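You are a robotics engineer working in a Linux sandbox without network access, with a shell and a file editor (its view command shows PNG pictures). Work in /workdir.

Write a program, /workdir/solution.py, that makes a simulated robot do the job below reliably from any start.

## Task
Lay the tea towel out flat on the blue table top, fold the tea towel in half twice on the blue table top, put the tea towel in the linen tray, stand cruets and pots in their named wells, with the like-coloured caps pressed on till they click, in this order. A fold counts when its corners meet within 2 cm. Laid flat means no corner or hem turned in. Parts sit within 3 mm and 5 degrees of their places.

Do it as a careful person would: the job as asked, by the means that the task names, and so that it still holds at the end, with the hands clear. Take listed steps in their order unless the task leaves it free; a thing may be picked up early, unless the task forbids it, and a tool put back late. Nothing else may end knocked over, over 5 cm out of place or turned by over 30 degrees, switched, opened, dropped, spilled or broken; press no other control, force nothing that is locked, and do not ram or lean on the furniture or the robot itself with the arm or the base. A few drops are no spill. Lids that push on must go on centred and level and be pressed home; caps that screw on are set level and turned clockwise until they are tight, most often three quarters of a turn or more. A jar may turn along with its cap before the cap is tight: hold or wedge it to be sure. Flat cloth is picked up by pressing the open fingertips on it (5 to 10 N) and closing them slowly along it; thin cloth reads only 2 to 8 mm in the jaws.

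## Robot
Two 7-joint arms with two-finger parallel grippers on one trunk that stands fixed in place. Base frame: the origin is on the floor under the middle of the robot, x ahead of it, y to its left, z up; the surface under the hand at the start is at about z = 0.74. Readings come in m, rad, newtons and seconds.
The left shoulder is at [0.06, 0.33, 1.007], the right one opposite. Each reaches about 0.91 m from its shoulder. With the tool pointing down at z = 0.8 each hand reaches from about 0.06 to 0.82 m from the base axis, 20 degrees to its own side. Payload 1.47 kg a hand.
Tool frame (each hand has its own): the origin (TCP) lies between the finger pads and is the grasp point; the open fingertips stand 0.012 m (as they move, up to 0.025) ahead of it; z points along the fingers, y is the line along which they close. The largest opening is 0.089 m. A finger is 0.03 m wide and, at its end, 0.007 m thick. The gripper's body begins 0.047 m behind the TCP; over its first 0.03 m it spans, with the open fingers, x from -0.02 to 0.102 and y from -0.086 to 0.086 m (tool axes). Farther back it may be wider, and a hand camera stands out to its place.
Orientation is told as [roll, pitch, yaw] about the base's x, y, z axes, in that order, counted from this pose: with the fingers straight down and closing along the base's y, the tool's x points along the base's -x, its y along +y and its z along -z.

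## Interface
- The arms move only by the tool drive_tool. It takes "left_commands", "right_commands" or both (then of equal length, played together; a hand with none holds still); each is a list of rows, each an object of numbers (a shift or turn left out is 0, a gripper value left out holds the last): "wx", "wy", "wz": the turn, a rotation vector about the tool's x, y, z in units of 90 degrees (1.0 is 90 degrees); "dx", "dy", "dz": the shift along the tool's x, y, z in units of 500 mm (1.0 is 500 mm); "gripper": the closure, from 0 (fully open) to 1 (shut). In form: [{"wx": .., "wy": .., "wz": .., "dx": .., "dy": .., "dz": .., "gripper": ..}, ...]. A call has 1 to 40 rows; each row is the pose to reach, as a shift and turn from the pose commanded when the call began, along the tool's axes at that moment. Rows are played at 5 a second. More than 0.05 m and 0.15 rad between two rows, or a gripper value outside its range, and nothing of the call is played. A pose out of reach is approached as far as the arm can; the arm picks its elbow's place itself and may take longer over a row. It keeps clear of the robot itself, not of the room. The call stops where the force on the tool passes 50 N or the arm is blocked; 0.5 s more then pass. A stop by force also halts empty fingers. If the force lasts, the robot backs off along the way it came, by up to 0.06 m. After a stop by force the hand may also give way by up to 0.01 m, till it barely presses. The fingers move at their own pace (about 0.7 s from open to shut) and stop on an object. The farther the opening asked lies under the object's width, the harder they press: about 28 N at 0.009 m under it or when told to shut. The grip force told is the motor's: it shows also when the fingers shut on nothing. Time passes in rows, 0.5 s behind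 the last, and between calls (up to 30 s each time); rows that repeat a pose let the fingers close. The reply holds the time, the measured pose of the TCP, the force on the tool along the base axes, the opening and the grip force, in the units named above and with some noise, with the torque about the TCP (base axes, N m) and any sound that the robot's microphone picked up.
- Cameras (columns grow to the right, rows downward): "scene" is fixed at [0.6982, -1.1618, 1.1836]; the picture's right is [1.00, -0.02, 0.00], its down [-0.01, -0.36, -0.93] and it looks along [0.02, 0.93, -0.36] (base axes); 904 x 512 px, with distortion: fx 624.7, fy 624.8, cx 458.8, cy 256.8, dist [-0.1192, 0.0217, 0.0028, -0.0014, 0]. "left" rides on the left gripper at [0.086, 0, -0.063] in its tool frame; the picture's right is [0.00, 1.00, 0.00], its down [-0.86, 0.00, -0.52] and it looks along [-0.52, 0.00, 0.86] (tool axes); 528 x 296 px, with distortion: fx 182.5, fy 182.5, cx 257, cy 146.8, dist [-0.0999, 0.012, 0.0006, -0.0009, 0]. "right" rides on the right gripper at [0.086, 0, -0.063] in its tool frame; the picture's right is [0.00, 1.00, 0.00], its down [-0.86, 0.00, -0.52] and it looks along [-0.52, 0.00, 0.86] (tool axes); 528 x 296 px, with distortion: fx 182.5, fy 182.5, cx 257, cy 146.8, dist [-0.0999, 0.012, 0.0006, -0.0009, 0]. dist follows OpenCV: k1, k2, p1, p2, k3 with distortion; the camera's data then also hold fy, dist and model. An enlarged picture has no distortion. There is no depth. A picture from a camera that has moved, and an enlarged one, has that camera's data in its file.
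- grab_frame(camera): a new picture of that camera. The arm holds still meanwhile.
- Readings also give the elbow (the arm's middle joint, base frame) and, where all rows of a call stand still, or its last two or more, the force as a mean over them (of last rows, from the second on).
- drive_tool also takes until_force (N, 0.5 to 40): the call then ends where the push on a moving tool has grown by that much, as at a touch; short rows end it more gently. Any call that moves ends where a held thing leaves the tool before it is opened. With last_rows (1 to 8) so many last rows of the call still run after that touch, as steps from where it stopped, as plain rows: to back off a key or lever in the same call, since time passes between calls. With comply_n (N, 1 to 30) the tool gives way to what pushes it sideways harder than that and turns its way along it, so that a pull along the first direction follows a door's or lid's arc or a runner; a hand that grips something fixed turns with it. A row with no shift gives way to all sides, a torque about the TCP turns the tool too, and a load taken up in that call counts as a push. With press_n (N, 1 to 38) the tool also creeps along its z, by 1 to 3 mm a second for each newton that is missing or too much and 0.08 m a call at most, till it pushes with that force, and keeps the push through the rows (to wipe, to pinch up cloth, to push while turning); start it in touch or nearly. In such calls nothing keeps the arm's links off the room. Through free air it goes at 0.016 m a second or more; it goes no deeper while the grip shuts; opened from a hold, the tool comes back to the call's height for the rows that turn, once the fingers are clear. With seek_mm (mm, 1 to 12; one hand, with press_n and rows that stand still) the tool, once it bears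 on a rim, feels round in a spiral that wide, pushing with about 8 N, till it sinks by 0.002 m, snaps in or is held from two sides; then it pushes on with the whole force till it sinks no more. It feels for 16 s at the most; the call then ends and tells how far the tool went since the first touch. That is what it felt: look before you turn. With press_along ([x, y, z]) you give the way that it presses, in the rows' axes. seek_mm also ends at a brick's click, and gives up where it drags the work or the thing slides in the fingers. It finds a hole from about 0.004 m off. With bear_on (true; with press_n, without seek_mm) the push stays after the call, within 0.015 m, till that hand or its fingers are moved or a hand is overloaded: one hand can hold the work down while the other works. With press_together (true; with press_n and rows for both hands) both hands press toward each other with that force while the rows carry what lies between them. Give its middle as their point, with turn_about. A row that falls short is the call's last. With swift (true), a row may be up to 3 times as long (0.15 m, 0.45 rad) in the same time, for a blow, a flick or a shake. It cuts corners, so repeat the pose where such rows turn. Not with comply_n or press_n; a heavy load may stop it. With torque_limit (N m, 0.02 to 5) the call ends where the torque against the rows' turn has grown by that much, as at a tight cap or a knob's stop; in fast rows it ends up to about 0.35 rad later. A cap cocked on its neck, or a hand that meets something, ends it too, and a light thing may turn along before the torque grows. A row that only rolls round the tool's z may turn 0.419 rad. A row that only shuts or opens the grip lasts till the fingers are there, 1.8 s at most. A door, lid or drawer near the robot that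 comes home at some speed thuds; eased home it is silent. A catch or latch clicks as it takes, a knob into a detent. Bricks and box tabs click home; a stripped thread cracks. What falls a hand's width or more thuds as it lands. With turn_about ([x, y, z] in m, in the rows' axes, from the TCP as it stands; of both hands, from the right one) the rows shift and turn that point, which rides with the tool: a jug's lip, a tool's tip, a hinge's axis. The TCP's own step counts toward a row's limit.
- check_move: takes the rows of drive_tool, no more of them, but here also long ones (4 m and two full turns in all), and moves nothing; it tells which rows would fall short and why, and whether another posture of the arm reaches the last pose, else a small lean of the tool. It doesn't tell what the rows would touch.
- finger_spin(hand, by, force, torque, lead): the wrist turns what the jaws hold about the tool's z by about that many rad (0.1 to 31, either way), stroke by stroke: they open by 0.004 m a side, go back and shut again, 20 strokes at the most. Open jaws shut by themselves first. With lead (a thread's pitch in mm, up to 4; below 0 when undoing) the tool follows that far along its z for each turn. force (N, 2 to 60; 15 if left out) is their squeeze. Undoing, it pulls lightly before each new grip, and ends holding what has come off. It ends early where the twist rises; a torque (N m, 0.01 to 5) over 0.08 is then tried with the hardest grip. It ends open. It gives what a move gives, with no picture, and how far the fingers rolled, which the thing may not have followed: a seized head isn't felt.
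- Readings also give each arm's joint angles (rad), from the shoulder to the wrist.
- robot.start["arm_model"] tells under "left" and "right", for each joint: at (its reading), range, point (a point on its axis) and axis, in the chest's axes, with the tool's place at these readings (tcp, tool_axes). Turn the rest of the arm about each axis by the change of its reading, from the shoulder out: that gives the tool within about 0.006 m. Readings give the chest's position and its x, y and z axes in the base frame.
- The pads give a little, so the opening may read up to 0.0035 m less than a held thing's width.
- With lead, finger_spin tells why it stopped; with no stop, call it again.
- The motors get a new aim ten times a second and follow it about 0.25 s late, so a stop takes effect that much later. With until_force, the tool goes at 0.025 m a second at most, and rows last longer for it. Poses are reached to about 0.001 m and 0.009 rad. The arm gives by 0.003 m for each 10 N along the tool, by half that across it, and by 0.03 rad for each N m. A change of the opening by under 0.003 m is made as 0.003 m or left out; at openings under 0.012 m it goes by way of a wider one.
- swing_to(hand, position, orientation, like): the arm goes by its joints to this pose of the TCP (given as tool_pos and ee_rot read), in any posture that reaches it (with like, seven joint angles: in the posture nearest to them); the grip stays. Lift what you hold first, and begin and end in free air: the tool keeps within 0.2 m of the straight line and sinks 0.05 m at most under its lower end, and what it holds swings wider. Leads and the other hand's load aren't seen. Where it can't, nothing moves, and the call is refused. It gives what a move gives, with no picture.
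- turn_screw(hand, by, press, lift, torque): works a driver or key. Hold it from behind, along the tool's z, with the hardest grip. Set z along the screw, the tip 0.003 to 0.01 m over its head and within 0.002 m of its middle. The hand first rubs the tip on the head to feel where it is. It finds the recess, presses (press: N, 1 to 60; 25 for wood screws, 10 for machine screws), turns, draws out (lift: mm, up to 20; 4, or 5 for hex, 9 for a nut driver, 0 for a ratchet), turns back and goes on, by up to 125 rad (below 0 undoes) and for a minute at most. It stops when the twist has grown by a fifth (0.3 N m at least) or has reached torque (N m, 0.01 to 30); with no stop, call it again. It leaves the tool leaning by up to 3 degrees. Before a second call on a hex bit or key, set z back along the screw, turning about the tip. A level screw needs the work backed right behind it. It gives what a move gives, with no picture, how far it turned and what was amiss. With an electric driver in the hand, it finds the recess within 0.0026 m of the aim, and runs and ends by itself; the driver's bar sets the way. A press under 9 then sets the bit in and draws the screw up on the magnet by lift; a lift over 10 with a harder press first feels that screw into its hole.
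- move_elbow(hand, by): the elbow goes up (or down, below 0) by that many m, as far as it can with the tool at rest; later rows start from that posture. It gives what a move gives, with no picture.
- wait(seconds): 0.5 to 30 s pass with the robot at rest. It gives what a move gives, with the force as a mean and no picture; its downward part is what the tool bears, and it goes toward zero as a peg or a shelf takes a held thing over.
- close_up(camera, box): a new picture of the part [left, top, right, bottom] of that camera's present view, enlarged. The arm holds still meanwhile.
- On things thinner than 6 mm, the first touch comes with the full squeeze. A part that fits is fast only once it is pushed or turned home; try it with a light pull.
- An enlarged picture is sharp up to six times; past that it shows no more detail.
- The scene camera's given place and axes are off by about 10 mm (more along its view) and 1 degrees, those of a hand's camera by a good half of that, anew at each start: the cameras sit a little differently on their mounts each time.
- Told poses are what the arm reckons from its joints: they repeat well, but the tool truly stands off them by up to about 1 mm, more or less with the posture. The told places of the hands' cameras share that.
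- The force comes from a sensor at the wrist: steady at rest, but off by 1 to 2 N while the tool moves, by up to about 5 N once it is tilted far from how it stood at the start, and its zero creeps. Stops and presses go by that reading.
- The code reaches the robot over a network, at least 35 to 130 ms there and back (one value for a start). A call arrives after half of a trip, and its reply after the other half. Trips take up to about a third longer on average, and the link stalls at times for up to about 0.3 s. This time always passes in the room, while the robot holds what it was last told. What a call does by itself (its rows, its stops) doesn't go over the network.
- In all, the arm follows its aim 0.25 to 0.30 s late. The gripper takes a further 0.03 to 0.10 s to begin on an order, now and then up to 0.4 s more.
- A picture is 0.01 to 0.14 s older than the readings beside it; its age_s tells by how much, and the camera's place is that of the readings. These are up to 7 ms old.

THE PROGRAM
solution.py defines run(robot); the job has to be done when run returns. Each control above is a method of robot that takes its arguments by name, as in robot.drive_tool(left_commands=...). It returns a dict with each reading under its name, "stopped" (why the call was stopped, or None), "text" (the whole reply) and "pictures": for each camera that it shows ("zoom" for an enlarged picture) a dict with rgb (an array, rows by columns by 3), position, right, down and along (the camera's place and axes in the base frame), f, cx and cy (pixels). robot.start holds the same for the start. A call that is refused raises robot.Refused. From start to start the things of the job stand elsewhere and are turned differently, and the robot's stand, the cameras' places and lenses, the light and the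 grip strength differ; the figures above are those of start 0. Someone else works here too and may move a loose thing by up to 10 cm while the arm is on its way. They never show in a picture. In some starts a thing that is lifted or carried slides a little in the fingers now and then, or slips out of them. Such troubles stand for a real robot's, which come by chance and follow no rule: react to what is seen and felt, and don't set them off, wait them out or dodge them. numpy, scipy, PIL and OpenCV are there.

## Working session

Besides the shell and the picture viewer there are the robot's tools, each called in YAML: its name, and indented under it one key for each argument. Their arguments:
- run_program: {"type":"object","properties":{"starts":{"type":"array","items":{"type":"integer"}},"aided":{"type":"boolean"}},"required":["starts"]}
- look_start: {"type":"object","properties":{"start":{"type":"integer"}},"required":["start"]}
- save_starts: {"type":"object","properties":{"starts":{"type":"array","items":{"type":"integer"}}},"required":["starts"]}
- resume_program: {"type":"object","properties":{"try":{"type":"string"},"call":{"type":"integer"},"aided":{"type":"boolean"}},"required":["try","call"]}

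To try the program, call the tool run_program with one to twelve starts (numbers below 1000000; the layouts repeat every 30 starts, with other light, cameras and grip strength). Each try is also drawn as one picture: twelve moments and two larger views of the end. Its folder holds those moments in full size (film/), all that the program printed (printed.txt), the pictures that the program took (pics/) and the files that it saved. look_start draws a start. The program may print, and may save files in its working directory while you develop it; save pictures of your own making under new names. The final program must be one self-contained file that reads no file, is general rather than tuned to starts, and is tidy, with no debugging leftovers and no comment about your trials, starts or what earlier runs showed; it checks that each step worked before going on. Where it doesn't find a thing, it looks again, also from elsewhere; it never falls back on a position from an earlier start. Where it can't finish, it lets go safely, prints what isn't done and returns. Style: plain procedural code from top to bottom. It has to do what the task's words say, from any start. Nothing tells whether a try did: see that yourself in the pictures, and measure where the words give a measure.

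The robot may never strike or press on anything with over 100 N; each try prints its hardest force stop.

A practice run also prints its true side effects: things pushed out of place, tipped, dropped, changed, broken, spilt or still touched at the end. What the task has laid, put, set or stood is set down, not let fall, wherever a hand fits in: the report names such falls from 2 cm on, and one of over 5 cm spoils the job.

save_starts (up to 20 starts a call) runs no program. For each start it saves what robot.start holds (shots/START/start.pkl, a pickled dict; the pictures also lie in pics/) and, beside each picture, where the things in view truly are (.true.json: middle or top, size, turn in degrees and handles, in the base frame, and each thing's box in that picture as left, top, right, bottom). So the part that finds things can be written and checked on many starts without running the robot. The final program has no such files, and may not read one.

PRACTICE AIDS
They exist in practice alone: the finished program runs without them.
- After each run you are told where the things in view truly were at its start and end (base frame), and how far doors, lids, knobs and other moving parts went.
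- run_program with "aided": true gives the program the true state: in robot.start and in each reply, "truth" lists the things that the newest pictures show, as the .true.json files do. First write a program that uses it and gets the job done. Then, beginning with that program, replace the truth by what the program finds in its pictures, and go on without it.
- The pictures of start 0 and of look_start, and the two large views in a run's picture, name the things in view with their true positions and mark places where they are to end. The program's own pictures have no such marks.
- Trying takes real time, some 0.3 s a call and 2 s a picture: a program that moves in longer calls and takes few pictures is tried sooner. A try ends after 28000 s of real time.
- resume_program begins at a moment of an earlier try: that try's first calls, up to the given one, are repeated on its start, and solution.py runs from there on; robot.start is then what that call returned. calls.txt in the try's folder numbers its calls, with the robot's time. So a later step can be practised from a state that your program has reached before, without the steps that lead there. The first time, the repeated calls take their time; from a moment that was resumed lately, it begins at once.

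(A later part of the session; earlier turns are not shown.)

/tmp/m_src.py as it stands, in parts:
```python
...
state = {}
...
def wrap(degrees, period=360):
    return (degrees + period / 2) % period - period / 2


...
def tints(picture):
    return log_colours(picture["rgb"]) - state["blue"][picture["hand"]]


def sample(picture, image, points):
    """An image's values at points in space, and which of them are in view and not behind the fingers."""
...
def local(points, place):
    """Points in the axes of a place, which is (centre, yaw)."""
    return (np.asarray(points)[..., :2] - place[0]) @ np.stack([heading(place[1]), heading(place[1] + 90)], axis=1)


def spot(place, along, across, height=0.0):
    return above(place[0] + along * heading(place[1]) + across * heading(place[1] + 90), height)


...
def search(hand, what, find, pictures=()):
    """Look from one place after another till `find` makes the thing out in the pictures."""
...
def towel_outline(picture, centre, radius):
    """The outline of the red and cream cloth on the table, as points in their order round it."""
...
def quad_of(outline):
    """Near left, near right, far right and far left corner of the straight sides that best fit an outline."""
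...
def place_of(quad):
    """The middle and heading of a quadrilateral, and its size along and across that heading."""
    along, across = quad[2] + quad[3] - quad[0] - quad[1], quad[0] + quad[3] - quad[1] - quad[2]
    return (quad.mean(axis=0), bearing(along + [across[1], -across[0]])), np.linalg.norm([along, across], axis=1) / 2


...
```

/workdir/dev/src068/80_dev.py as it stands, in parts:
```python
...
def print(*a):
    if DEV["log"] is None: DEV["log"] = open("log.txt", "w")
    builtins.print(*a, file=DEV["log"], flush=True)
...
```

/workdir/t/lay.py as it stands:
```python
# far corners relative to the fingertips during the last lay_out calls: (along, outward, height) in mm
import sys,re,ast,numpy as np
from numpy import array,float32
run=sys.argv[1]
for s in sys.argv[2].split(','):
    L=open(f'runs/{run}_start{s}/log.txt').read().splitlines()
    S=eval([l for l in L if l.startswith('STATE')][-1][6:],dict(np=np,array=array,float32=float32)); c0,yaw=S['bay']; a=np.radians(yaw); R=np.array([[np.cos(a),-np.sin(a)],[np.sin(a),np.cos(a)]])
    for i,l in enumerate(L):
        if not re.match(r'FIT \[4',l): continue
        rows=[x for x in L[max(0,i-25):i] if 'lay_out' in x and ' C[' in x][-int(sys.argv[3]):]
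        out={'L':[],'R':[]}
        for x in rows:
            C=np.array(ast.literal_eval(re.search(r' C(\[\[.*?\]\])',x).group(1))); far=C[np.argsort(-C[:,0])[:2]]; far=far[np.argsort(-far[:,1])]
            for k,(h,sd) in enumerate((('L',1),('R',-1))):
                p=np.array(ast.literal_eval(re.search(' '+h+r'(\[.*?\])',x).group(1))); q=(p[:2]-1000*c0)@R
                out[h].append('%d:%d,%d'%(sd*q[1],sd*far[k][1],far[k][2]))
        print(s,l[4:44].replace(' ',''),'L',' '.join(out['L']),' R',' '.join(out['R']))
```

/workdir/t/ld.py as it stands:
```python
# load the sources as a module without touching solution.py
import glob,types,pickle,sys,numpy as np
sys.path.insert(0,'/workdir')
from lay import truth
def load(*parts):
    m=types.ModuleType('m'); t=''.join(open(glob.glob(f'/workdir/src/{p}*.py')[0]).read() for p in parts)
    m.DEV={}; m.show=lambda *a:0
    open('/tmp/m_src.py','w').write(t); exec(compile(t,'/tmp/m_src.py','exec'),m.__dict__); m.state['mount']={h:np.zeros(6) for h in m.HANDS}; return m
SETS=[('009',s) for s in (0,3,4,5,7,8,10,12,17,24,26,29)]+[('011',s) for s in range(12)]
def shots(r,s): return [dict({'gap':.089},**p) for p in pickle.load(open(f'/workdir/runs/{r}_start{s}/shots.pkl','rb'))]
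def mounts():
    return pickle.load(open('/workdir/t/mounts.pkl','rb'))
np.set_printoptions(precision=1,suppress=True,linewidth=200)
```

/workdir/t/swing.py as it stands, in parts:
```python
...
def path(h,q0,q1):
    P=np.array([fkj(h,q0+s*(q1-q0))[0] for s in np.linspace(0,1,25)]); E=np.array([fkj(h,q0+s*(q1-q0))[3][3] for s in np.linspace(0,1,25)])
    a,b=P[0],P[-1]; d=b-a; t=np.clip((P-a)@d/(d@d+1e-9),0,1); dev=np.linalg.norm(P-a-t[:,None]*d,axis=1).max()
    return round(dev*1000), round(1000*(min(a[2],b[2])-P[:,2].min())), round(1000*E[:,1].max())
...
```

```bash
cd /workdir; cat > t/pat.py <<'EOF'
import sys,glob,pickle,numpy as np,re
sys.path.insert(0,'t')
from ld import load
m=load('10','20','30','35','40'); m.print=lambda *a:0; m.mismatch=lambda:0
def off(p,T,place,a0,a1,c0,c1,h):
    al=np.arange(a0,a1-1e-6,0.001); ac=np.arange(c0,c1-1e-6,0.002)
    pts=np.array([[m.spot(place,a,c,h) for c in ac] for a in al])
    r=m.sample(p,T,pts)[0][...,0].mean(1)
    z=(r-r.mean())@np.exp(2j*np.pi*al/0.04)
    return np.angle(z)/2/np.pi*40, abs(z)/len(al)
mode=sys.argv[1]
for run in sys.argv[2:]:
  for d in sorted(glob.glob(f'runs/{run}_start*')):
    L=open(d+'/log.txt').read()
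    st=re.search(r"^STATE (.*)",L,re.M)
    if not st or not glob.glob(d+'/shots.pkl'): continue
    m.state.update(eval(st.group(1),{'array':lambda x,dtype=None:np.array(x),'np':np,'float32':np.float32}))
    prev=None; sg=None
    for p in pickle.load(open(d+'/shots.pkl','rb')):
        if p.get('tag')!='top': continue
        t=next(t for t in p['truth'] if t['name']=='tea towel'); c=np.array(t['own_corners'])
        kind='flat' if t['lies_open']>0.8 else 'half' if t['lies_open']>0.4 else 'quart'
        first=kind!=prev; prev=kind
        if not first: continue
        m.state.update(blue=p['blue'],bay=p['bay'],table=p['table'],mount=p['mount'])
        try: o=m.towel_outline(p,c[:,:2].mean(0),0.43); q=m.quad_of(o)
        except Exception as e: continue
        place,size=m.place_of(q); T=m.tints(p)
        if kind=='flat':
            sg=off(p,T,place,-.04,.04,-.04,.04,0.001)[0], off(p,T,(place[0],place[1]+90),-.04,.04,-.04,.04,0.001)[0]; cf=m.local(c,place)
            if mode=='flat': print(d[5:8],d[14:],'%5.1f %5.1f'%sg,'c0',np.round(cf[0]*1000))
        if kind=='half' and mode=='half':
            out=[]
            for s,k in ((1,3),(-1,2)):
                o1=off(p,T,(q[k],place[1]),-0.1,-0.02,-s*0.04-0.02,-s*0.04+0.02,0.004)[0]
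                o2=off(p,T,(q[3-k],place[1]),0.02,0.06,-s*0.04-0.02,-s*0.04+0.02,0.004)[0]
                ks=sorted(np.argsort(-s*cf[:,1])[:2],key=lambda k:cf[k,0]); l=m.local(c,place)
                out.append('crease %5.1f hem %5.1f true(far-near) %3d,%3d z%d,%d'%(m.wrap(o1*1-0,40),o2,*(1000*(l[ks[1]]-l[ks[0]])),1000*(c[ks[0],2]-.74),1000*(c[ks[1],2]-.74)))
            print(d[5:8],d[14:],'sign %d'%np.sign(sg[0]),' | '.join(out))
        if kind=='quart' and mode=='quart':
            a=off(p,T,(q[2],place[1]),-0.052,-0.012,0.012,0.052,0.007); b=off(p,T,(q[2],place[1]+90),0.012,0.052,0.012,0.052,0.007)
            l=m.local(c,(q[2],place[1]))*1000; k=min(range(4),key=lambda k:np.linalg.norm(np.sign(cf[k])-[-1,1]))
            m3=max(np.linalg.norm(x-y) for x in c for y in c)*1000
            order=sorted(range(4),key=lambda k:(np.sign(cf[k,0]),np.sign(cf[k,1])))
            print(d[5:8],d[14:],'sign %2d %2d'%tuple(np.sign(sg)),'along %5.1f across %5.1f amp %.2f %.2f'%(a[0],b[0],a[1],b[1]),' '.join('(%3d,%3d,%2d)'%(*l[k],1000*(c[k,2]-.74)) for k in order),'3D %d'%m3)
EOF
python3 t/pat.py flat 068 | head -12; python3 t/pat.py half 063 068 057; python3 t/pat.py quart 063 068
```

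```text
068 70  -7.6   9.0 c0 [ 232. -158.]
068 70   8.5  -8.9 c0 [-229.  159.]
068 71  -7.0   7.2 c0 [ 235. -159.]
068 72  -5.9   9.1 c0 [ 235. -157.]
068 73   5.0 -10.9 c0 [-234.  162.]
068 73   5.8   2.8 c0 [-239. -155.]
068 76  -6.6  -8.0 c0 [236. 159.]
068 79  10.9   3.5 c0 [-234. -156.]
068 80  -6.4   8.2 c0 [ 237. -158.]
068 81  -7.3   7.2 c0 [ 231. -159.]
068 81  -8.0  -7.5 c0 [233. 158.]
068 82   8.1   5.9 c0 [-228. -164.]
063 60 sign -1 crease  -7.3 hem  -7.3 true(far-near)   2,  1 z2,1 | crease  -6.4 hem  -7.4 true(far-near)   1,  0 z7,2
063 61 sign 1 crease  11.0 hem   8.9 true(far-near)   1, -2 z3,1 | crease   8.8 hem   6.2 true(far-near)  -1,  0 z10,1
063 62 sign 1 crease   8.0 hem   8.1 true(far-near)   1,  4 z12,1 | crease   8.4 hem   7.9 true(far-near)   0,  1 z3,1
063 63 sign -1 crease  -4.0 hem -10.5 true(far-near)   5, 26 z3,3 | crease  10.6 hem  15.1 true(far-near) -30, 25 z4,4
063 64 sign 1 crease   9.9 hem   7.9 true(far-near)   2,  1 z10,4 | crease   7.9 hem   7.5 true(far-near)   2,  3 z3,1
063 65 sign -1 crease  -5.4 hem  -7.5 true(far-near)   2,  0 z2,1 | crease  -4.4 hem  -7.6 true(far-near)   0, -3 z3,1
063 66 sign 1 crease  10.6 hem   8.5 true(far-near)   0,  0 z4,1 | crease  10.3 hem   7.6 true(far-near)   0,  0 z5,1
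063 67 sign 1 crease   9.8 hem   8.4 true(far-near)   2, -9 z7,4 | crease   7.9 hem   6.9 true(far-near)   0, -7 z3,1
063 68 sign -1 crease  -4.1 hem  -7.5 true(far-near) -15, 17 z22,1 | crease  -6.6 hem  -6.2 true(far-near)   1,  0 z3,1
063 69 sign -1 crease  -4.6 hem  -8.3 true(far-near)   4,  6 z6,2 | crease  -3.9 hem  -8.0 true(far-near)   0,  4 z8,1
063 78 sign -1 crease  -6.4 hem  -7.7 true(far-near)   2,  0 z4,1 | crease  -6.5 hem  -7.1 true(far-near)   0, -1 z8,1
063 78 sign -1 crease  -7.1 hem  -7.2 true(far-near)  16, 12 z11,4 | crease  -8.5 hem  -7.3 true(far-near)   0, 10 z1,1
068 70 sign -1 crease  -4.4 hem  -9.7 true(far-near)   4, 24 z3,3 | crease   8.2 hem  13.9 true(far-near) -27, 22 z6,1
068 70 sign 1 crease  10.0 hem   8.1 true(far-near)  16,  9 z1,1 | crease   7.7 hem   7.3 true(far-near)   1,  8 z2,1
068 71 sign -1 crease  -6.2 hem  -7.7 true(far-near)   2,  1 z2,1 | crease  -5.8 hem  -7.1 true(far-near)   1, -1 z6,3
068 72 sign -1 crease  -0.7 hem  -4.5 true(far-near)  -8,-10 z2,1 | crease  -8.0 hem  -8.0 true(far-near)   4, -9 z3,1
068 73 sign 1 crease   2.1 hem   7.0 true(far-near)  35, 17 z1,1 | crease   9.2 hem   4.7 true(far-near)   0, 17 z1,1
068 73 sign 1 crease  12.4 hem   8.1 true(far-near)  -7,  6 z13,2 | crease   9.2 hem   5.8 true(far-near)   2,  0 z5,1
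068 76 sign -1 crease  -3.9 hem  -7.9 true(far-near)   3, 12 z4,1 | crease  -6.5 hem  -6.6 true(far-near)  -1,  7 z1,1
068 79 sign 1 crease  12.6 hem   7.9 true(far-near)   0,  0 z6,1 | crease   9.0 hem   6.3 true(far-near)   1,  1 z4,1
068 80 sign -1 crease  -4.4 hem  -8.6 true(far-near)   1,  0 z2,1 | crease  -5.8 hem  -7.3 true(far-near)   1, -2 z2,1
068 81 sign -1 crease  -6.3 hem -10.5 true(far-near)   4, 24 z2,2 | crease  15.9 hem  16.2 true(far-near) -30, 18 z4,4
068 81 sign -1 crease  -3.8 hem  -6.9 true(far-near)  -3,  4 z3,1 | crease  -6.3 hem  -8.1 true(far-near)   0,  1 z9,1
068 82 sign 1 crease  12.4 hem   8.7 true(far-near)   3,  0 z6,3 | crease  10.9 hem   7.1 true(far-near)   2,  1 z2,1
068 82 sign 1 crease  11.4 hem   9.2 true(far-near)   1,  0 z7,5 | crease   9.9 hem   7.2 true(far-near)   0,  0 z4,2
068 83 sign -1 crease  -5.9 hem  -8.1 true(far-near)   4,  0 z3,1 | crease  -6.5 hem  -5.6 true(far-near)   4, -1 z4,1
068 84 sign -1 crease  -3.2 hem  -8.1 true(far-near)   7,  2 z4,3 | crease  -5.9 hem  -7.7 true(far-near)   0,  1 z5,1
057 12 sign -1 crease   8.4 hem  16.0 true(far-near) -32,-22 z1,1 | crease  -2.2 hem -12.2 true(far-near)   3,-25 z7,3
057 12 sign -1 crease  12.7 hem  14.0 true(far-near) -28, -8 z1,1 | crease  -5.8 hem  -8.8 true(far-near)   0,-14 z5,1
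057 14 sign 1 crease   9.5 hem   9.1 true(far-near)   2,  0 z6,1 | crease  12.4 hem   6.7 true(far-near)   4, -2 z4,1
057 14 sign 1 crease   8.7 hem   6.5 true(far-near)  -2,-14 z1,1 | crease   8.4 hem   7.0 true(far-near)   9,-17 z3,1
057 15 sign -1 crease  -4.8 hem  -7.9 true(far-near)   0,  0 z2,1 | crease  -6.7 hem  -7.3 true(far-near)   2, -2 z6,1
057 15 sign 1 crease   8.6 hem   8.3 true(far-near)   0,  0 z3,1 | crease   8.7 hem   6.3 true(far-near)   1, -2 z2,1
057 16 sign -1 crease  -4.4 hem  -7.9 true(far-near)  -1,  9 z3,1 | crease  -7.8 hem  -5.4 true(far-near)   3,  7 z2,1
057 16 sign 1 crease  10.4 hem   6.8 true(far-near)   3, -7 z2,1 | crease   8.8 hem   7.3 true(far-near)   5,-11 z2,1
057 17 sign -1 crease  -7.0 hem  -9.3 true(far-near)   0,  5 z9,3 | crease  -3.4 hem  -6.3 true(far-near)   0,  0 z3,1
057 19 sign -1 crease  -6.5 hem  -6.9 true(far-near)   1,  2 z9,2 | crease  -5.9 hem  -6.4 true(far-near)   0, -1 z5,2
057 19 sign -1 crease  -1.6 hem  -6.7 true(far-near)   0,  0 z3,1 | crease  -6.3 hem  -7.6 true(far-near)   1, -2 z10,4
057 20 sign -1 crease  -3.5 hem  -6.4 true(far-near)   1,  3 z7,1 | crease  -6.5 hem  -8.7 true(far-near)   0,  1 z3,1
057 26 sign -1 crease  -5.9 hem  -6.3 true(far-near)   1,  0 z4,3 | crease  -3.5 hem  -7.4 true(far-near)   0, -1 z6,3
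057 26 sign 1 crease   9.9 hem   6.5 true(far-near)   2,  6 z9,1 | crease   8.6 hem   8.0 true(far-near)   1,  9 z4,3
063 60 sign -1  1 along  -0.5 across   8.4 amp 0.12 0.11 ( -4,  4, 3) (  0,  3, 5) ( -4,  6, 1) ( -7,  3, 6) 3D 7
063 61 sign  1  1 along  -2.0 across  -7.7 amp 0.10 0.09 ( -8,  0, 7) (  0,  2, 7) ( -5,  0, 1) (-19,  0, 8) 3D 20
063 62 sign  1  1 along   2.5 across  -4.7 amp 0.12 0.12 ( -2,  0, 3) (  0,  3, 3) ( -4,  1, 1) ( -7,  4, 6) 3D 8
063 64 sign  1  1 along   3.4 across  -6.9 amp 0.12 0.12 (  1,  1, 2) (  1,  1, 4) (  0,  4, 1) ( -8,  3, 6) 3D 10
063 65 sign -1  1 along  -5.7 across   8.2 amp 0.08 0.07 ( -9, -2, 2) ( -2,  3,12) ( -6, -1, 1) (-25,  1, 7) 3D 23
063 66 sign  1  1 along  -4.8 across  -5.8 amp 0.06 0.05 (-10, -2, 3) (  0,  3, 3) ( -8, -2, 1) (-28,  0, 6) 3D 28
063 67 sign  1  1 along  18.3 across  -3.8 amp 0.13 0.10 ( -2,  2, 8) (-17, -2, 5) (-16,  2,10) (-10,  0, 5) 3D 16
063 68 sign -1 -1 along -10.3 across   8.3 amp 0.11 0.11 ( -1,  1, 3) (-11, 20,13) ( -1,  2, 1) ( -8,  4,28) 3D 28
063 69 sign -1  1 along   5.2 across  11.2 amp 0.13 0.13 (  3,  0, 5) (  0,  1, 6) ( -1, -1, 1) ( -2,  5, 7) 3D 9
068 70 sign  1 -1 along  -9.2 across  12.0 amp 0.10 0.09 (  0,  1, 3) ( -4,  2,10) ( -6,  3, 1) (  0, 26,11) 3D 26
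068 71 sign -1  1 along  -0.6 across   8.8 amp 0.13 0.13 ( -8,  0, 3) (  0,  0, 3) ( -8,  1, 1) ( -7,  3, 6) 3D 8
068 72 sign -1  1 along  -8.0 across   7.6 amp 0.09 0.08 (-13,  2, 3) (  0,  8, 6) ( -3,  6, 1) (-18,  1, 7) 3D 20
068 73 sign  1  1 along   1.3 across  -8.0 amp 0.11 0.11 ( -4,  0, 4) ( -1,  3, 3) ( -3,  1, 1) ( -7,  1,10) 3D 9
068 76 sign -1 -1 along -18.4 across   9.9 amp 0.13 0.12 (  0,  1, 1) (-12,  1, 6) ( -7,  0, 1) ( -9,  2, 8) 3D 13
068 79 sign  1  1 along   5.2 across  -8.1 amp 0.12 0.12 ( -8, -4, 3) ( -1,  0, 2) ( -9, -3, 1) ( -4,  0, 8) 3D 9
068 80 sign -1  1 along  -0.8 across  10.1 amp 0.12 0.11 ( -7,  0, 1) ( -3,  2, 9) ( -5,  2, 1) (-12,  2, 8) 3D 9
068 81 sign -1 -1 along -17.0 across  10.4 amp 0.13 0.13 ( -2,  7, 3) ( -3, 11,17) ( -3,  8, 1) (-11,  6,20) 3D 20
068 82 sign  1  1 along  -1.5 across  -8.1 amp 0.13 0.12 (  5, 17, 2) (  4, 10, 1) (  5, 20, 1) (-10,  1, 4) 3D 25
068 82 sign  1  1 along  -2.8 across  -7.8 amp 0.12 0.12 (  5, 13, 2) (  3,  6, 4) (  4, 13, 1) (-10,  3, 7) 3D 19
068 83 sign -1  1 along  -0.5 across  10.5 amp 0.11 0.11 (-11, -2, 3) ( -1,  1, 4) (-10,  0, 1) (-11,  3, 6) 3D 10
068 84 sign -1  1 along   0.4 across  12.3 amp 0.12 0.12 (  1,  2, 3) (  1,  0, 4) (  0,  3, 1) ( -4,  6, 6) 3D 9
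```

```bash
cd /workdir && wc -l src/*.py && cat src/10_core.py
```

```text
   294 src/10_core.py
   103 src/20_see.py
   303 src/30_find.py
   101 src/35_survey.py
   492 src/40_cloth.py
   237 src/45_fold.py
   410 src/50_items.py
    33 src/60_run.py
    68 src/80_dev.py
    55 src/90_exp.py
    20 src/91_res.py
    17 src/93_slip.py
    25 src/94_probe.py
  2158 total
"""Spread, fold and put away the tea towel, then fill the cruet stand and cap the cruets."""
import itertools
import math

import cv2
import numpy as np
from scipy import ndimage
from scipy.optimize import least_squares
from scipy.spatial.transform import Rotation

HANDS = ("left", "right")
SIDE = {"left": 1, "right": -1}
OTHER = {"left": "right", "right": "left"}
SHOULDER = {"left": np.array([0.06, 0.33, 1.007]), "right": np.array([0.06, -0.33, 1.007])}
REST = {"left": [0.42, 0.3, 1.12], "right": [0.37, -0.52, 1.12]}
REST_POSTURE = [0, -0.3, 0, 1.9, 0, 1.3, 0]
UP = np.array([0.0, 0.0, 1.0])
CIRCLE = np.array([(math.cos(angle), math.sin(angle)) for angle in np.radians(np.arange(0, 360, 20))])
TOOL_DOWN = np.diag([-1.0, 1.0, -1.0])
CAMERA_IN_TOOL = np.array([0.086, 0.0, -0.063])
CAMERA_PITCH = 31.1
FINGERTIP = 0.025
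FULL_GAP = 0.089
TABLE_Z = 0.74
SAFE_HEIGHT = 0.135

state = {}


class Trouble(Exception):
    """A step did not go as planned."""


class Slipped(Trouble):
    """What a hand held has left it."""


# ---------------------------------------------------------------- geometry

def unit(vector):
    return np.asarray(vector, float) / (np.linalg.norm(vector) + 1e-12)


def heading(degrees):
    return np.array([math.cos(math.radians(degrees)), math.sin(math.radians(degrees))])


def bearing(vector):
    return math.degrees(math.atan2(vector[1], vector[0]))


def wrap(degrees, period=360):
    return (degrees + period / 2) % period - period / 2


def above(point, height):
    """The point at this height over the table top."""
    return np.array([point[0], point[1], TABLE_Z + height])


def distance(a, b):
    return float(np.linalg.norm(np.asarray(a)[:2] - np.asarray(b)[:2]))


def rectangle(centre, size, yaw):
    along, across = heading(yaw) * size[0] / 2, heading(yaw + 90) * size[1] / 2
    return np.array([centre[:2] + i * along + j * across for i, j in ((-1, 1), (-1, -1), (1, -1), (1, 1))])


def separation(first, second):
    """The gap between two convex outlines; below zero where they overlap."""
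    gaps = []
    for one, two in ((first, second), (second, first)):
        for a, b in zip(one, np.roll(one, -1, axis=0)):
            if distance(a, b) > 1e-9:
                normal = unit([b[1] - a[1], a[0] - b[0]])
                normal *= np.sign(normal @ (a - one.mean(axis=0)))
                gaps.append(((two - a) @ normal).min())
    return max(gaps)


def lean(tilt, toward):
    """The turn that swings downward fingers by `tilt` toward an azimuth."""
    return Rotation.from_rotvec(np.append(heading(toward - 90), 0) * math.radians(tilt)).as_matrix()


def about_z(degrees):
    return Rotation.from_euler("z", degrees, degrees=True).as_matrix()


def attitude(azimuth, tilt=0.0):
    """Tool axes with the camera on the side `azimuth` and the fingers leaning that way by `tilt`."""
    return lean(tilt, azimuth) @ about_z(azimuth + 180) @ TOOL_DOWN


def camera_side(axes):
    """The azimuth of the hand's camera once the lean is taken out."""
    return bearing(Rotation.align_vectors([[0, 0, -1.0]], [axes[:, 2]])[0].apply(axes[:, 0]))


def outward(hand, point):
    return bearing(np.asarray(point)[:2] - SHOULDER[hand][:2])


def wrist_offset(hand, pose):
    """From the shoulder to the wrist, for a pose of the tool."""
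    along = pose[1][:, 2]
    offset = pose[0] - 0.247 * along - SHOULDER[hand]
    return offset - 0.076 * unit(offset - along * (offset @ along))


def too_far(hand, pose, limit=0.615):
    return np.linalg.norm(wrist_offset(hand, pose)) > limit


def too_near(hand, pose):
    offset = wrist_offset(hand, pose)
    return offset[:2] @ heading(outward(hand, pose[0])) < 0.19 - max(0.0, offset[2] - 0.15) / 2


def tip_pose(hand, tip, azimuth, tilt=0, level=False):
    """The pose with the shut fingertips at `tip`, leaning outward by `tilt` or as far as the reach asks.

    With `level` both fingertips stay equally high."""
    toward = outward(hand, tip)
    if level:
        toward = azimuth if abs(wrap(azimuth - toward)) <= 90 else azimuth + 180

    def leaning(angle):
        axes = lean(angle, toward) @ attitude(azimuth)
        return np.asarray(tip) - FINGERTIP * axes[:, 2], axes

    def stretch(angle):
        return np.linalg.norm(wrist_offset(hand, leaning(angle)))

    while too_far(hand, leaning(tilt)) and tilt < 85 and stretch(tilt + 1) < stretch(tilt) - 0.0004:
        tilt += 1
    while too_near(hand, leaning(tilt)) and tilt > -25:
        tilt -= 1
    return leaning(tilt)


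def raised(pose, height):
    return pose[0] + [0, 0, height], pose[1]


# ---------------------------------------------------------------- moving

def call(control, **arguments):
    """Use a control that moves or waits, and keep its readings."""
    try:
        state["reading"] = getattr(state["robot"], control)(**arguments)
    except state["robot"].Refused as refusal:
        raise Trouble(f"{control} was refused ({refusal})") from None
    return state["reading"]


def pose_of(hand):
    reading = state["reading"]
    axes = Rotation.from_euler("xyz", reading[hand + "_ee_rot"]).as_matrix() @ TOOL_DOWN
    return np.array(reading[hand + "_tool_pos"], float), axes


def tip_of(hand):
    position, axes = pose_of(hand)
    return position + FINGERTIP * axes[:, 2]


def azimuth_of(hand):
    return camera_side(pose_of(hand)[1])


def gap_of(hand):
    return state["reading"][hand + "_finger_gap"]


def closure(gap):
    return float(np.clip(1 - gap / FULL_GAP, 0, 1))


def row_to(origin, pose, gap=None):
    shift = origin[1].T @ (pose[0] - origin[0]) / 0.5
    turn = Rotation.from_matrix(origin[1].T @ pose[1]).as_rotvec() / (math.pi / 2)
    row = dict(zip(("dx", "dy", "dz", "wx", "wy", "wz"), map(float, np.append(shift, turn))))
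    if gap is not None:
        row["gripper"] = closure(gap)
    return row


def between(a, b, share):
    """A pose on the way from one to another; the camera never swings round past the robot's side."""
    spin = camera_side(b[1]) - camera_side(a[1])
    turn = Rotation.from_matrix((about_z(spin) @ a[1]).T @ b[1]).as_rotvec()
    return a[0] + share * (b[0] - a[0]), about_z(share * spin) @ a[1] @ Rotation.from_rotvec(share * turn).as_matrix()


def rows_needed(a, b, step):
    turns = [between(a, b, share)[1] for share in np.linspace(0, 1, 4)]
    turn = 3 * max(Rotation.from_matrix(one.T @ two).magnitude() for one, two in zip(turns, turns[1:]))
    return max(np.linalg.norm(b[0] - a[0]) / step, turn / 0.135, 1e-6)


def play(rows, **options):
    """Play rows, given for each hand as a list of (pose, gap)."""
    return call("drive_tool", **{hand + "_commands": [row_to(pose_of(hand), *row) for row in hand_rows]
                                 for hand, hand_rows in rows.items()}, **options)


def travel(ways, step=0.045, gap=None, **options):
    """Move smoothly through the poses that `ways` lists for each hand; true where a touch ended the move."""
    ways = {hand: [pose_of(hand)] + list(way) for hand, way in ways.items()}
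    legs = max(len(way) for way in ways.values()) - 1
    ways = {hand: way + [way[-1]] * (legs + 1 - len(way)) for hand, way in ways.items()}
    marks = np.cumsum([0] + [max(rows_needed(way[i], way[i + 1], step) for way in ways.values()) for i in range(legs)])
    pace = np.concatenate([[0.5], np.ones(max(0, math.ceil(marks[-1] - 1.25))), [0.5, 0.25]])
    if marks[-1] < 0.5:
        pace = np.ones(1)
    stations = np.interp(np.cumsum(pace) / pace.sum() * marks[-1], marks, np.arange(legs + 1))
    for first in range(0, len(stations), 40):
        rows = {hand: [] for hand in ways}
        for station in stations[first:first + 40]:
            leg = min(int(station), legs - 1)
            for hand, way in ways.items():
                rows[hand].append((between(way[leg], way[leg + 1], station - leg), gap))
        stopped = play(rows, **options)["stopped"]
        if stopped and "until_force" in options and "as much as was asked" in stopped:
            return True
        if stopped:
            raise (Slipped if "left the tool" in stopped else Trouble)(stopped)
        for hand in ways:
            if np.linalg.norm(pose_of(hand)[0] - rows[hand][-1][0][0]) > 0.015:
                raise Trouble(f"the {hand} hand did not get where it was sent")
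    return False


def carry(routes, **options):
    """Lead the fingertips along straight legs; `routes` lists (tip, azimuth) for each hand."""
    routes = {hand: [(tip_of(hand), azimuth_of(hand))] + list(route) for hand, route in routes.items()}
    ways = {hand: [] for hand in routes}
    for leg in range(max(len(route) for route in routes.values()) - 1):
        ends = {hand: (route[min(leg, len(route) - 1)], route[min(leg + 1, len(route) - 1)])
                for hand, route in routes.items()}
        pieces = 1 + int(max(np.linalg.norm(b[0] - a[0]) / 0.12 + abs(b[1] - a[1]) / 90 for a, b in ends.values()))
        for share in np.arange(1, pieces + 1) / pieces:
            for hand, (a, b) in ends.items():
                ways[hand].append(tip_pose(hand, a[0] + share * (b[0] - a[0]), a[1] + share * (b[1] - a[1])))
    return travel(ways, **options)


def fly(poses, gap=None):
    """Take each hand to its pose, over the top of everything on the table."""
    def high(pose):
        return raised(pose, max(0.0, TABLE_Z + SAFE_HEIGHT - pose[0][2] - FINGERTIP * pose[1][2, 2]))

    rise(poses, SAFE_HEIGHT)
    travel({hand: [high(pose), pose] for hand, pose in poses.items()}, gap=gap)


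def set_gap(hands, gap):
    call("drive_tool", **{hand + "_commands": [{"gripper": closure(gap)}] for hand in hands})


def rise(hands, height):
    """Lift the hands straight up till their fingertips are at least this high."""
    poses = {hand: raised(pose_of(hand), TABLE_Z + height - tip_of(hand)[2])
             for hand in hands if tip_of(hand)[2] < TABLE_Z + height - 0.01}
    if poses:
        travel({hand: [tip_pose(hand, above(tip_of(hand), height), azimuth_of(hand)) if too_far(hand, pose) else pose]
                for hand, pose in poses.items()})


def swing(hand, pose, posture, splits=2):
    """Go through free air to a pose, with the arm's joints as near these angles as they can be; by stages if need be."""
    rise([hand], 0.2)
    try:
        reply = call("swing_to", hand=hand, position=list(map(float, pose[0])), like=list(map(float, posture)),
                     orientation=Rotation.from_matrix(pose[1] @ TOOL_DOWN).as_euler("xyz").tolist())
    except Trouble:
        if not splits:
            raise
        print("SPLIT")  #dev
        halfway = np.add(state["reading"][hand + "_joint angles"], posture) / 2
        swing(hand, raised(between(pose_of(hand), pose, 0.5), 0.03), halfway, splits - 1)
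        return swing(hand, pose, posture, splits - 1)
    if reply["stopped"]:
        raise Trouble(reply["stopped"])


def rest(hand):
    """Take an empty hand out of the way, with the arm in the posture that reaches all over the table."""
    if np.linalg.norm(pose_of(hand)[0] - REST[hand]) > 0.01:
        swing(hand, (REST[hand], attitude(0, 5)), REST_POSTURE)
```

```bash
cd /workdir && cat src/45_fold.py
```

```text
# ---------------------------------------------------------------- the towel: folding it and putting it away

HALVED = np.array([TOWEL_LENGTH / 2, TOWEL_WIDTH])
QUARTERED = np.array([TOWEL_WIDTH / 2, TOWEL_LENGTH / 2])
PATIENCE = 2400
OVERHANG = 0.012
HEM_HELD, HEM_SPAN = 0.018, 0.154
SCOOP_LEAN = 18
SCOOP_WAY = [(-0.008, -0.022), (-0.003, -0.02), (-0.0015, -0.014), (-0.001, -0.005), (0.001, 0.003), (0.005, 0.01), (0.011, 0.017)]
UNROLL_WAY = [(0.0, 0.0, 0.018, 0.014), (0.002, 0.007, 0.015, 0.014), (0.003, 0.017, 0.012, 0.014), (0.008, 0.026, 0.01, 0.022),
              (0.018, 0.028, 0.01, 0.031), (0.028, 0.028, 0.01, 0.04), (0.036, 0.028, 0.01, 0.04)]
SCOOP_POSTURE = [0.1, -0.33, 1.1, 2.9, 0.0, 0.22, 2.7]
CROSS_POSTURE = [-0.9, -0.2, 0.0, 1.9, 0.0, 1.2, 0.7]


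def fold_by_middle(outline):
    """Pinch the flat towel across its middle, lift it so that its halves hang together, and lay it down again."""
    half, span, yaw = TOWEL_LENGTH / 2, TOWEL_WIDTH - 0.07, state["bay"][1]
    left, right = [np.mean([corner_toward(outline, yaw + angle * SIDE[hand])[0] for angle in (45, 135)], axis=0) for hand in HANDS]
    place = (left + right) / 2 + 0.001 * heading(yaw), bearing(left - right) - 90
    if pinch({hand: (spot(place, 0, SIDE[hand] * span / 2), place[1] + 90 * SIDE[hand]) for hand in HANDS}, 0.044, 8):
        raise Trouble("the towel's middle could not be pinched")
    print("GRIP", [gap_of(hand) for hand in HANDS])  #dev
    span = distance(tip_of("left"), tip_of("right")) - 0.003
    trail(span, [(-half / 4, half + 0.015)], place=place, step=0.03)
    edge, azimuths = along_bay(state["table"][0][0]), {hand: yaw + 90 * SIDE[hand] for hand in HANDS}
    trail(span, [(edge - 0.05, half + 0.015), (edge - 0.05, half - 0.06)], azimuths, step=0.04)
    trail(span, [(half - 0.08, 0.05), (half - 0.01, 0.012)], azimuths, step=0.025)
    open_ahead(HANDS, 0.05 * heading(yaw), 0.06)


def drag(ways):
    """Move the folded towel under shut fingertips; `ways` lists their (point, azimuth), row by row, for each hand."""
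    fly({hand: touch_pose(hand, *way[0], 0.04) for hand, way in ways.items()}, gap=0.0)
    travel({hand: [touch_pose(hand, *way[0], 0.005)] for hand, way in ways.items()}, step=0.02)
    play({hand: [(touch_pose(hand, *station, 0.005 + 0.0001 * (i % 2)), None) for i, station in enumerate(way[:1] * 6 + way + way[-1:])]
          for hand, way in ways.items()}, press_n=4)
    rise(ways, SAFE_HEIGHT)


def roomy_centre(ahead, wish, points):
    """The centre this far ahead, and as near `wish` aside as may be, about which these points stay clear of everything."""
    return max((np.array([ahead, aside]) for aside in np.arange(-0.2, 0.15, 0.005)),
               key=lambda centre: min(room_for(points + [*centre, 0], []), 0.015) - 0.05 * abs(centre[1] - wish))


def give_quarter_turn(outline, turn):
    """Turn the folded towel to the left (1) or to the right (-1), and bring it near the table's edge; gives its new outline."""
    place, size = place_of(quad_of(outline))
    size, ahead = size[::-1], state["table"][0][0] + size[1] / 2 + 0.025
    swept = [above((along, across), height) for along in np.linspace(-size[0] / 2 - 0.04, size[0] / 2, 12)
             for across, height in ((size[1] / 2, 0), (-size[1] / 2, 0), (-0.2, 0.085))]
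    places = np.array([(*place[0], place[1] - 90 * turn),
                       (*roomy_centre(ahead, place[0][1], ring(np.zeros(2), np.hypot(*size) / 2)), 3 * turn),
                       (*roomy_centre(ahead, 0, np.array(swept)), 3 * turn)])
    marks = np.cumsum([0] + [max(distance(a, b) / 0.012, abs(b[2] - a[2]) / 4.3, 1) for a, b in zip(places, places[1:])])
    way = np.array([np.interp(np.linspace(0, marks[-1], min(33, 3 + int(marks[-1]))), marks, values) for values in places.T]).T
    drag({hand: [(spot((station[:2], station[2]), turn * SIDE[hand] * (0.05 - size[0] / 2), SIDE[hand] * (size[1] / 2 - 0.04)),
                  station[2] + 30 * turn + 40 * SIDE[hand]) for station in way] for hand in HANDS})
    return look_down_on(places[-1, :2], size[0] / 2 + 0.1)


def reach_of(outline, aside):
    """How far ahead the cloth begins and ends on a line this far aside."""
    ahead = outline[np.abs(outline[:, 1] - aside) < 0.015, 0]
    if len(ahead) == 0:
        raise Trouble("the towel is not where it was slid")
    return np.array([ahead.min(), ahead.max()])


def pull_over_edge(outline, offsets):
    """Draw the towel back till its near side overhangs the edge, each hand this far from that side's middle; gives its corners."""
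    quad = quad_of(outline)
    lengths = {hand: np.ptp(reach_of(outline, quad[:2, 1].mean() + offset)) for hand, offset in offsets.items()}
    asides = {hand: quad[:2, 1].mean() + offset for hand, offset in offsets.items()}
    hems = {hand: reach_of(outline, aside)[0] for hand, aside in asides.items()}
    for attempt in range(3):
        goal = state["table"][0][0] - OVERHANG
        rows = min(33, 3 + int(max(abs(hem - goal) for hem in hems.values()) / 0.01))
        drag({hand: [(np.array([ahead + 0.05, asides[hand]]), 90 * SIDE[hand]) for ahead in np.linspace(hem, goal, rows)]
              for hand, hem in hems.items()})
        length = max(lengths.values())
        outline = look_down_on(np.array([goal + length / 2 + 0.02, quad[:2, 1].mean()]), length / 2 + 0.1)
        quad = quad_of(outline)
        asides = {hand: quad[:2, 1].mean() + offset for hand, offset in offsets.items()}
        hems = {hand: reach_of(outline, aside)[1] - lengths[hand] for hand, aside in asides.items()}
        print("OVERHANG", [round(1000 * (state["table"][0][0] - hem), 1) for hem in hems.values()], lengths, asides, state["table"][0][0]); mismatch()  #dev
        if all(abs(hem - goal) < 0.0085 + 0.002 * attempt for hem in hems.values()):
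            return quad
    raise Trouble("the towel could not be drawn over the table's edge")


def hem_pose(hand, tip, azimuth, slant, tilt=0, gap=0.0):
    """The pose with the near fingertip at `tip`, leaning to the left by `slant`, and forward by `tilt` or as far as the reach asks."""
    axes = lean(tilt, 0) @ lean(slant, 90) @ attitude(azimuth)
    if tilt < 40 and too_far(hand, (tip - FINGERTIP * axes[:, 2], axes), 0.595):
        return hem_pose(hand, tip, azimuth, slant, tilt + 2, gap)
    return tip + axes @ [0, np.sign(azimuth) * gap / 2, 0.013 * (gap / FULL_GAP) ** 3.8 - FINGERTIP], axes


def scoop(grips, slant=0.0):
    """Raise the overhanging side on one finger of each hand, at its (aside, azimuth), and close the jaws on all the layers."""
    wide = 0.088

    def pose(hand, ahead, height, gap=wide):
        aside, azimuth = grips[hand]
        return hem_pose(hand, above((state["table"][0][0] + ahead, aside), height), azimuth, slant, SCOOP_LEAN, gap)

    for hand in grips:
        swing(hand, pose(hand, 0, 0.15), SCOOP_POSTURE if len(grips) == 2 else CROSS_POSTURE)
    travel({hand: [pose(hand, -OVERHANG - 0.012, 0.01), pose(hand, -OVERHANG - 0.01, -0.021)] for hand in grips}, step=0.03, gap=wide)
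    way = [(*station, wide) for station in SCOOP_WAY] + [(SCOOP_WAY[-1][0], 0.018, gap) for gap in np.linspace(wide, 0, 18)]
    play({hand: [(pose(hand, *station), station[2]) for station in way] for hand in grips})
    set_gap(list(grips), 0.0)
    print("GRIP", [gap_of(hand) for hand in grips]); peek([state["table"][0][0] + 0.03, min(grips.values())[0] - 0.03], 50)  #dev
    check_holds(*grips)


def far_corner(hand, expected):
    """Where the far corner on a hand's side lies, now that the towel has been stirred."""
    picture = enlargement(hand, ring(expected, 0.08))
    DEV["shots"].append(dict(picture, tag="arc", truth=DEV["truth"]))  #dev
    corner = corner_toward(towel_outline(picture, expected, 0.1), 45 * SIDE[hand])[0]
    print("FAR", hand, np.round(1000 * (corner - expected), 1))  #dev
    return corner if distance(corner, expected) < 0.03 else expected


def fold_by_hem(quad):
    """Take the halved towel by its overhanging side, lay that on its far side, and stroke its corners out as the jaws open.

    Off the middle of the table the hands lean sideways, or the nearer arm would meet its own shoulder."""
    front, middle = state["table"][0][0], quad[:2, 1].mean() - np.clip(quad[:2, 1].mean(), -0.012, 0.012)
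    slant = middle * np.interp(front, (0.23, 0.28), (200, 100))

    def pose(hand, origin, along, outside, height, gap=0.0):
        return hem_pose(hand, spot(origin, along, SIDE[hand] * (HEM_SPAN / 2 + outside), height), 90 * SIDE[hand], slant, 0, gap)

    def lead(origin, stations, step):
        travel({hand: [pose(hand, origin, along, 0, height) for along, height in stations] for hand in HANDS}, step=step)
        check_holds(*HANDS)

    scoop({hand: (middle + SIDE[hand] * HEM_SPAN / 2, 90 * SIDE[hand]) for hand in HANDS}, slant)
    lead((np.array([front, middle]), place_of(quad)[0][1]), [(0.07, 0.083), (0.14, 0.13)], 0.025)
    left, right = far_corner("left", quad[3]), far_corner("right", quad[2])
    yaw = bearing(left - right) - 90
    print("AIM", yaw, middle - quad[1, 1])  #dev
    landing = spot((right, yaw), -HEM_HELD - 0.007, middle - quad[1, 1])[:2], yaw
    lead(landing, [(-0.071, 0.097), (-0.023, 0.052), (0, 0.02)], 0.02)
    peek(right - [0.07, 0], 70)  #dev
    set_gap(HANDS, UNROLL_WAY[0][3])
    peek(right - [0.07, 0], 70)  #dev
    play({hand: [(pose(hand, landing, *station), station[3]) for station in UNROLL_WAY] for hand in HANDS})
    peek(right - [0.07, 0], 70)  #dev
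    rise(HANDS, 0.2)


def tucked_posture(inward, azimuth):
    """Joint angles that keep the left elbow in line with its shoulder, and off a wall beside it, with the hand turned inward."""
    return np.radians([0, -40, 0.7 * inward, 130, 0.45 * inward, 85, azimuth + 0.5 * inward])


def put_in_tray(quad):
    """Take the packet by its overhanging hems, turn it about, and draw it over the rim into the tray."""
    offset, length = -0.022, QUARTERED[1] - HEM_HELD
    grip = np.array([state["table"][0][0], quad[:2, 1].mean() + offset]), place_of(quad)[0][1]

    def over_rim(along, height):
        return spot(state["tray"], along - TRAY_SIZE[0] / 2, -offset, height), state["tray"][1] + 90

    scoop({"left": (grip[0][1], -90)})
    carry({"left": [(spot(grip, share * length / 2, 0, share * (length + 0.07)), -90) for share in (0.4, 1)]}, step=0.03)
    tip, azimuth = over_rim(-0.05, length + 0.07)
    swing("left", tip_pose("left", tip, azimuth), tucked_posture(-outward("left", tip), azimuth))
    check_holds("left")
    seen = find_tray([snapshot("left")])
    print("TRAY", state["tray"], seen)  #dev
    if seen and distance(seen[0], state["tray"][0]) > 0.035:
        state["tray"] = seen
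    stations = [(length - outside) * heading(slope) + [0, TRAY_HEIGHT]
                for slope, outside in ((108, 0.04), (70, 0.04), (45, 0.04), (20, 0.028), (2, 0.004))] + [(length + 0.031, 0.022)]
    carry({"left": [over_rim(*station) for station in stations]}, step=0.022)
    check_holds("left")
    peek(state["tray"][0], 90)  #dev
    open_ahead(["left"], 0.022 * heading(state["tray"][1]), 0.03)


def confirm_in_tray():
    locate_tray()
    picture = enlargement("left", ring(state["tray"][0], 0.22))
    DEV["shots"].append(dict(picture, tag="tray", truth=DEV["truth"]))  #dev
    outline = towel_outline(picture, state["tray"][0], 0.3)
    print("TRAY", state["tray"], clear_of(outline, state["tray"], TRAY_SIZE).max())  #dev
    if clear_of(outline, state["tray"], TRAY_SIZE).max() > 0:
        raise Trouble("the towel is not wholly in the tray")
    confirm(outline, QUARTERED, 0.018, 0.018, "the towel has come undone in the tray")


def put_towel_away(outline):
    """Spread the towel, fold it twice and lay it in the tray; where a step fails, begin again."""
    for attempt in range(12):
        try:
            if attempt:
                outline = regain_towel()
            print("STAGE flatten")  #dev
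            spread_towel(HANDS[1 - attempt % 2], outline)
            outline = look_down_on(bay(0.24, 0), 0.33)
            confirm_flat(outline)
            if DEV.get("forced"): print("FORCED retry came through"); DEV["noitems"] = 1; return  #dev
            print("STAGE fold1")  #dev
            fold_by_middle(outline)
            outline = look_down_on(bay(0.14, 0), 0.26)
            confirm(outline, HALVED, (0.008, 0.011), 0.018, "the corners of the first fold do not meet")
            print("STAGE fold2")  #dev
            sides = {hand: SIDE[hand] * HEM_SPAN / 2 for hand in HANDS}
            quad = pull_over_edge(give_quarter_turn(outline, 1), sides)
            fold_by_hem(quad)
            outline = look_down_on(quad.mean(axis=0) + [0.07, 0], 0.22)
            confirm(outline, QUARTERED, (0.011, 0.015), 0.016, "the corners of the second fold do not meet")
            if DEV["id"] in (11, 23): DEV["forced"] = 1; DEV["limit"] = 3300; raise Trouble("forced")  #dev
            print("STAGE tray")  #dev
            outline = give_quarter_turn(outline, -1)
            rest("right")
            locate_tray()
            quad = pull_over_edge(outline, {"left": -0.015})
            rest("right")
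            put_in_tray(quad)
            if DEV["id"] in (13, 24): confirm_in_tray(); DEV["forced"] = 1; DEV["limit"] = 3300; raise Trouble("forced")  #dev
            return confirm_in_tray()
        except Trouble as trouble:
            print(f"The towel is not done: {trouble}.")
            peek()  #dev
            if time.time() - DEV["t0"] > DEV.get("limit", 1e9): raise Trouble("late")  #dev
        if state["reading"]["t"] > PATIENCE:
            break
    raise Trouble("the towel could not be folded and put away")
```

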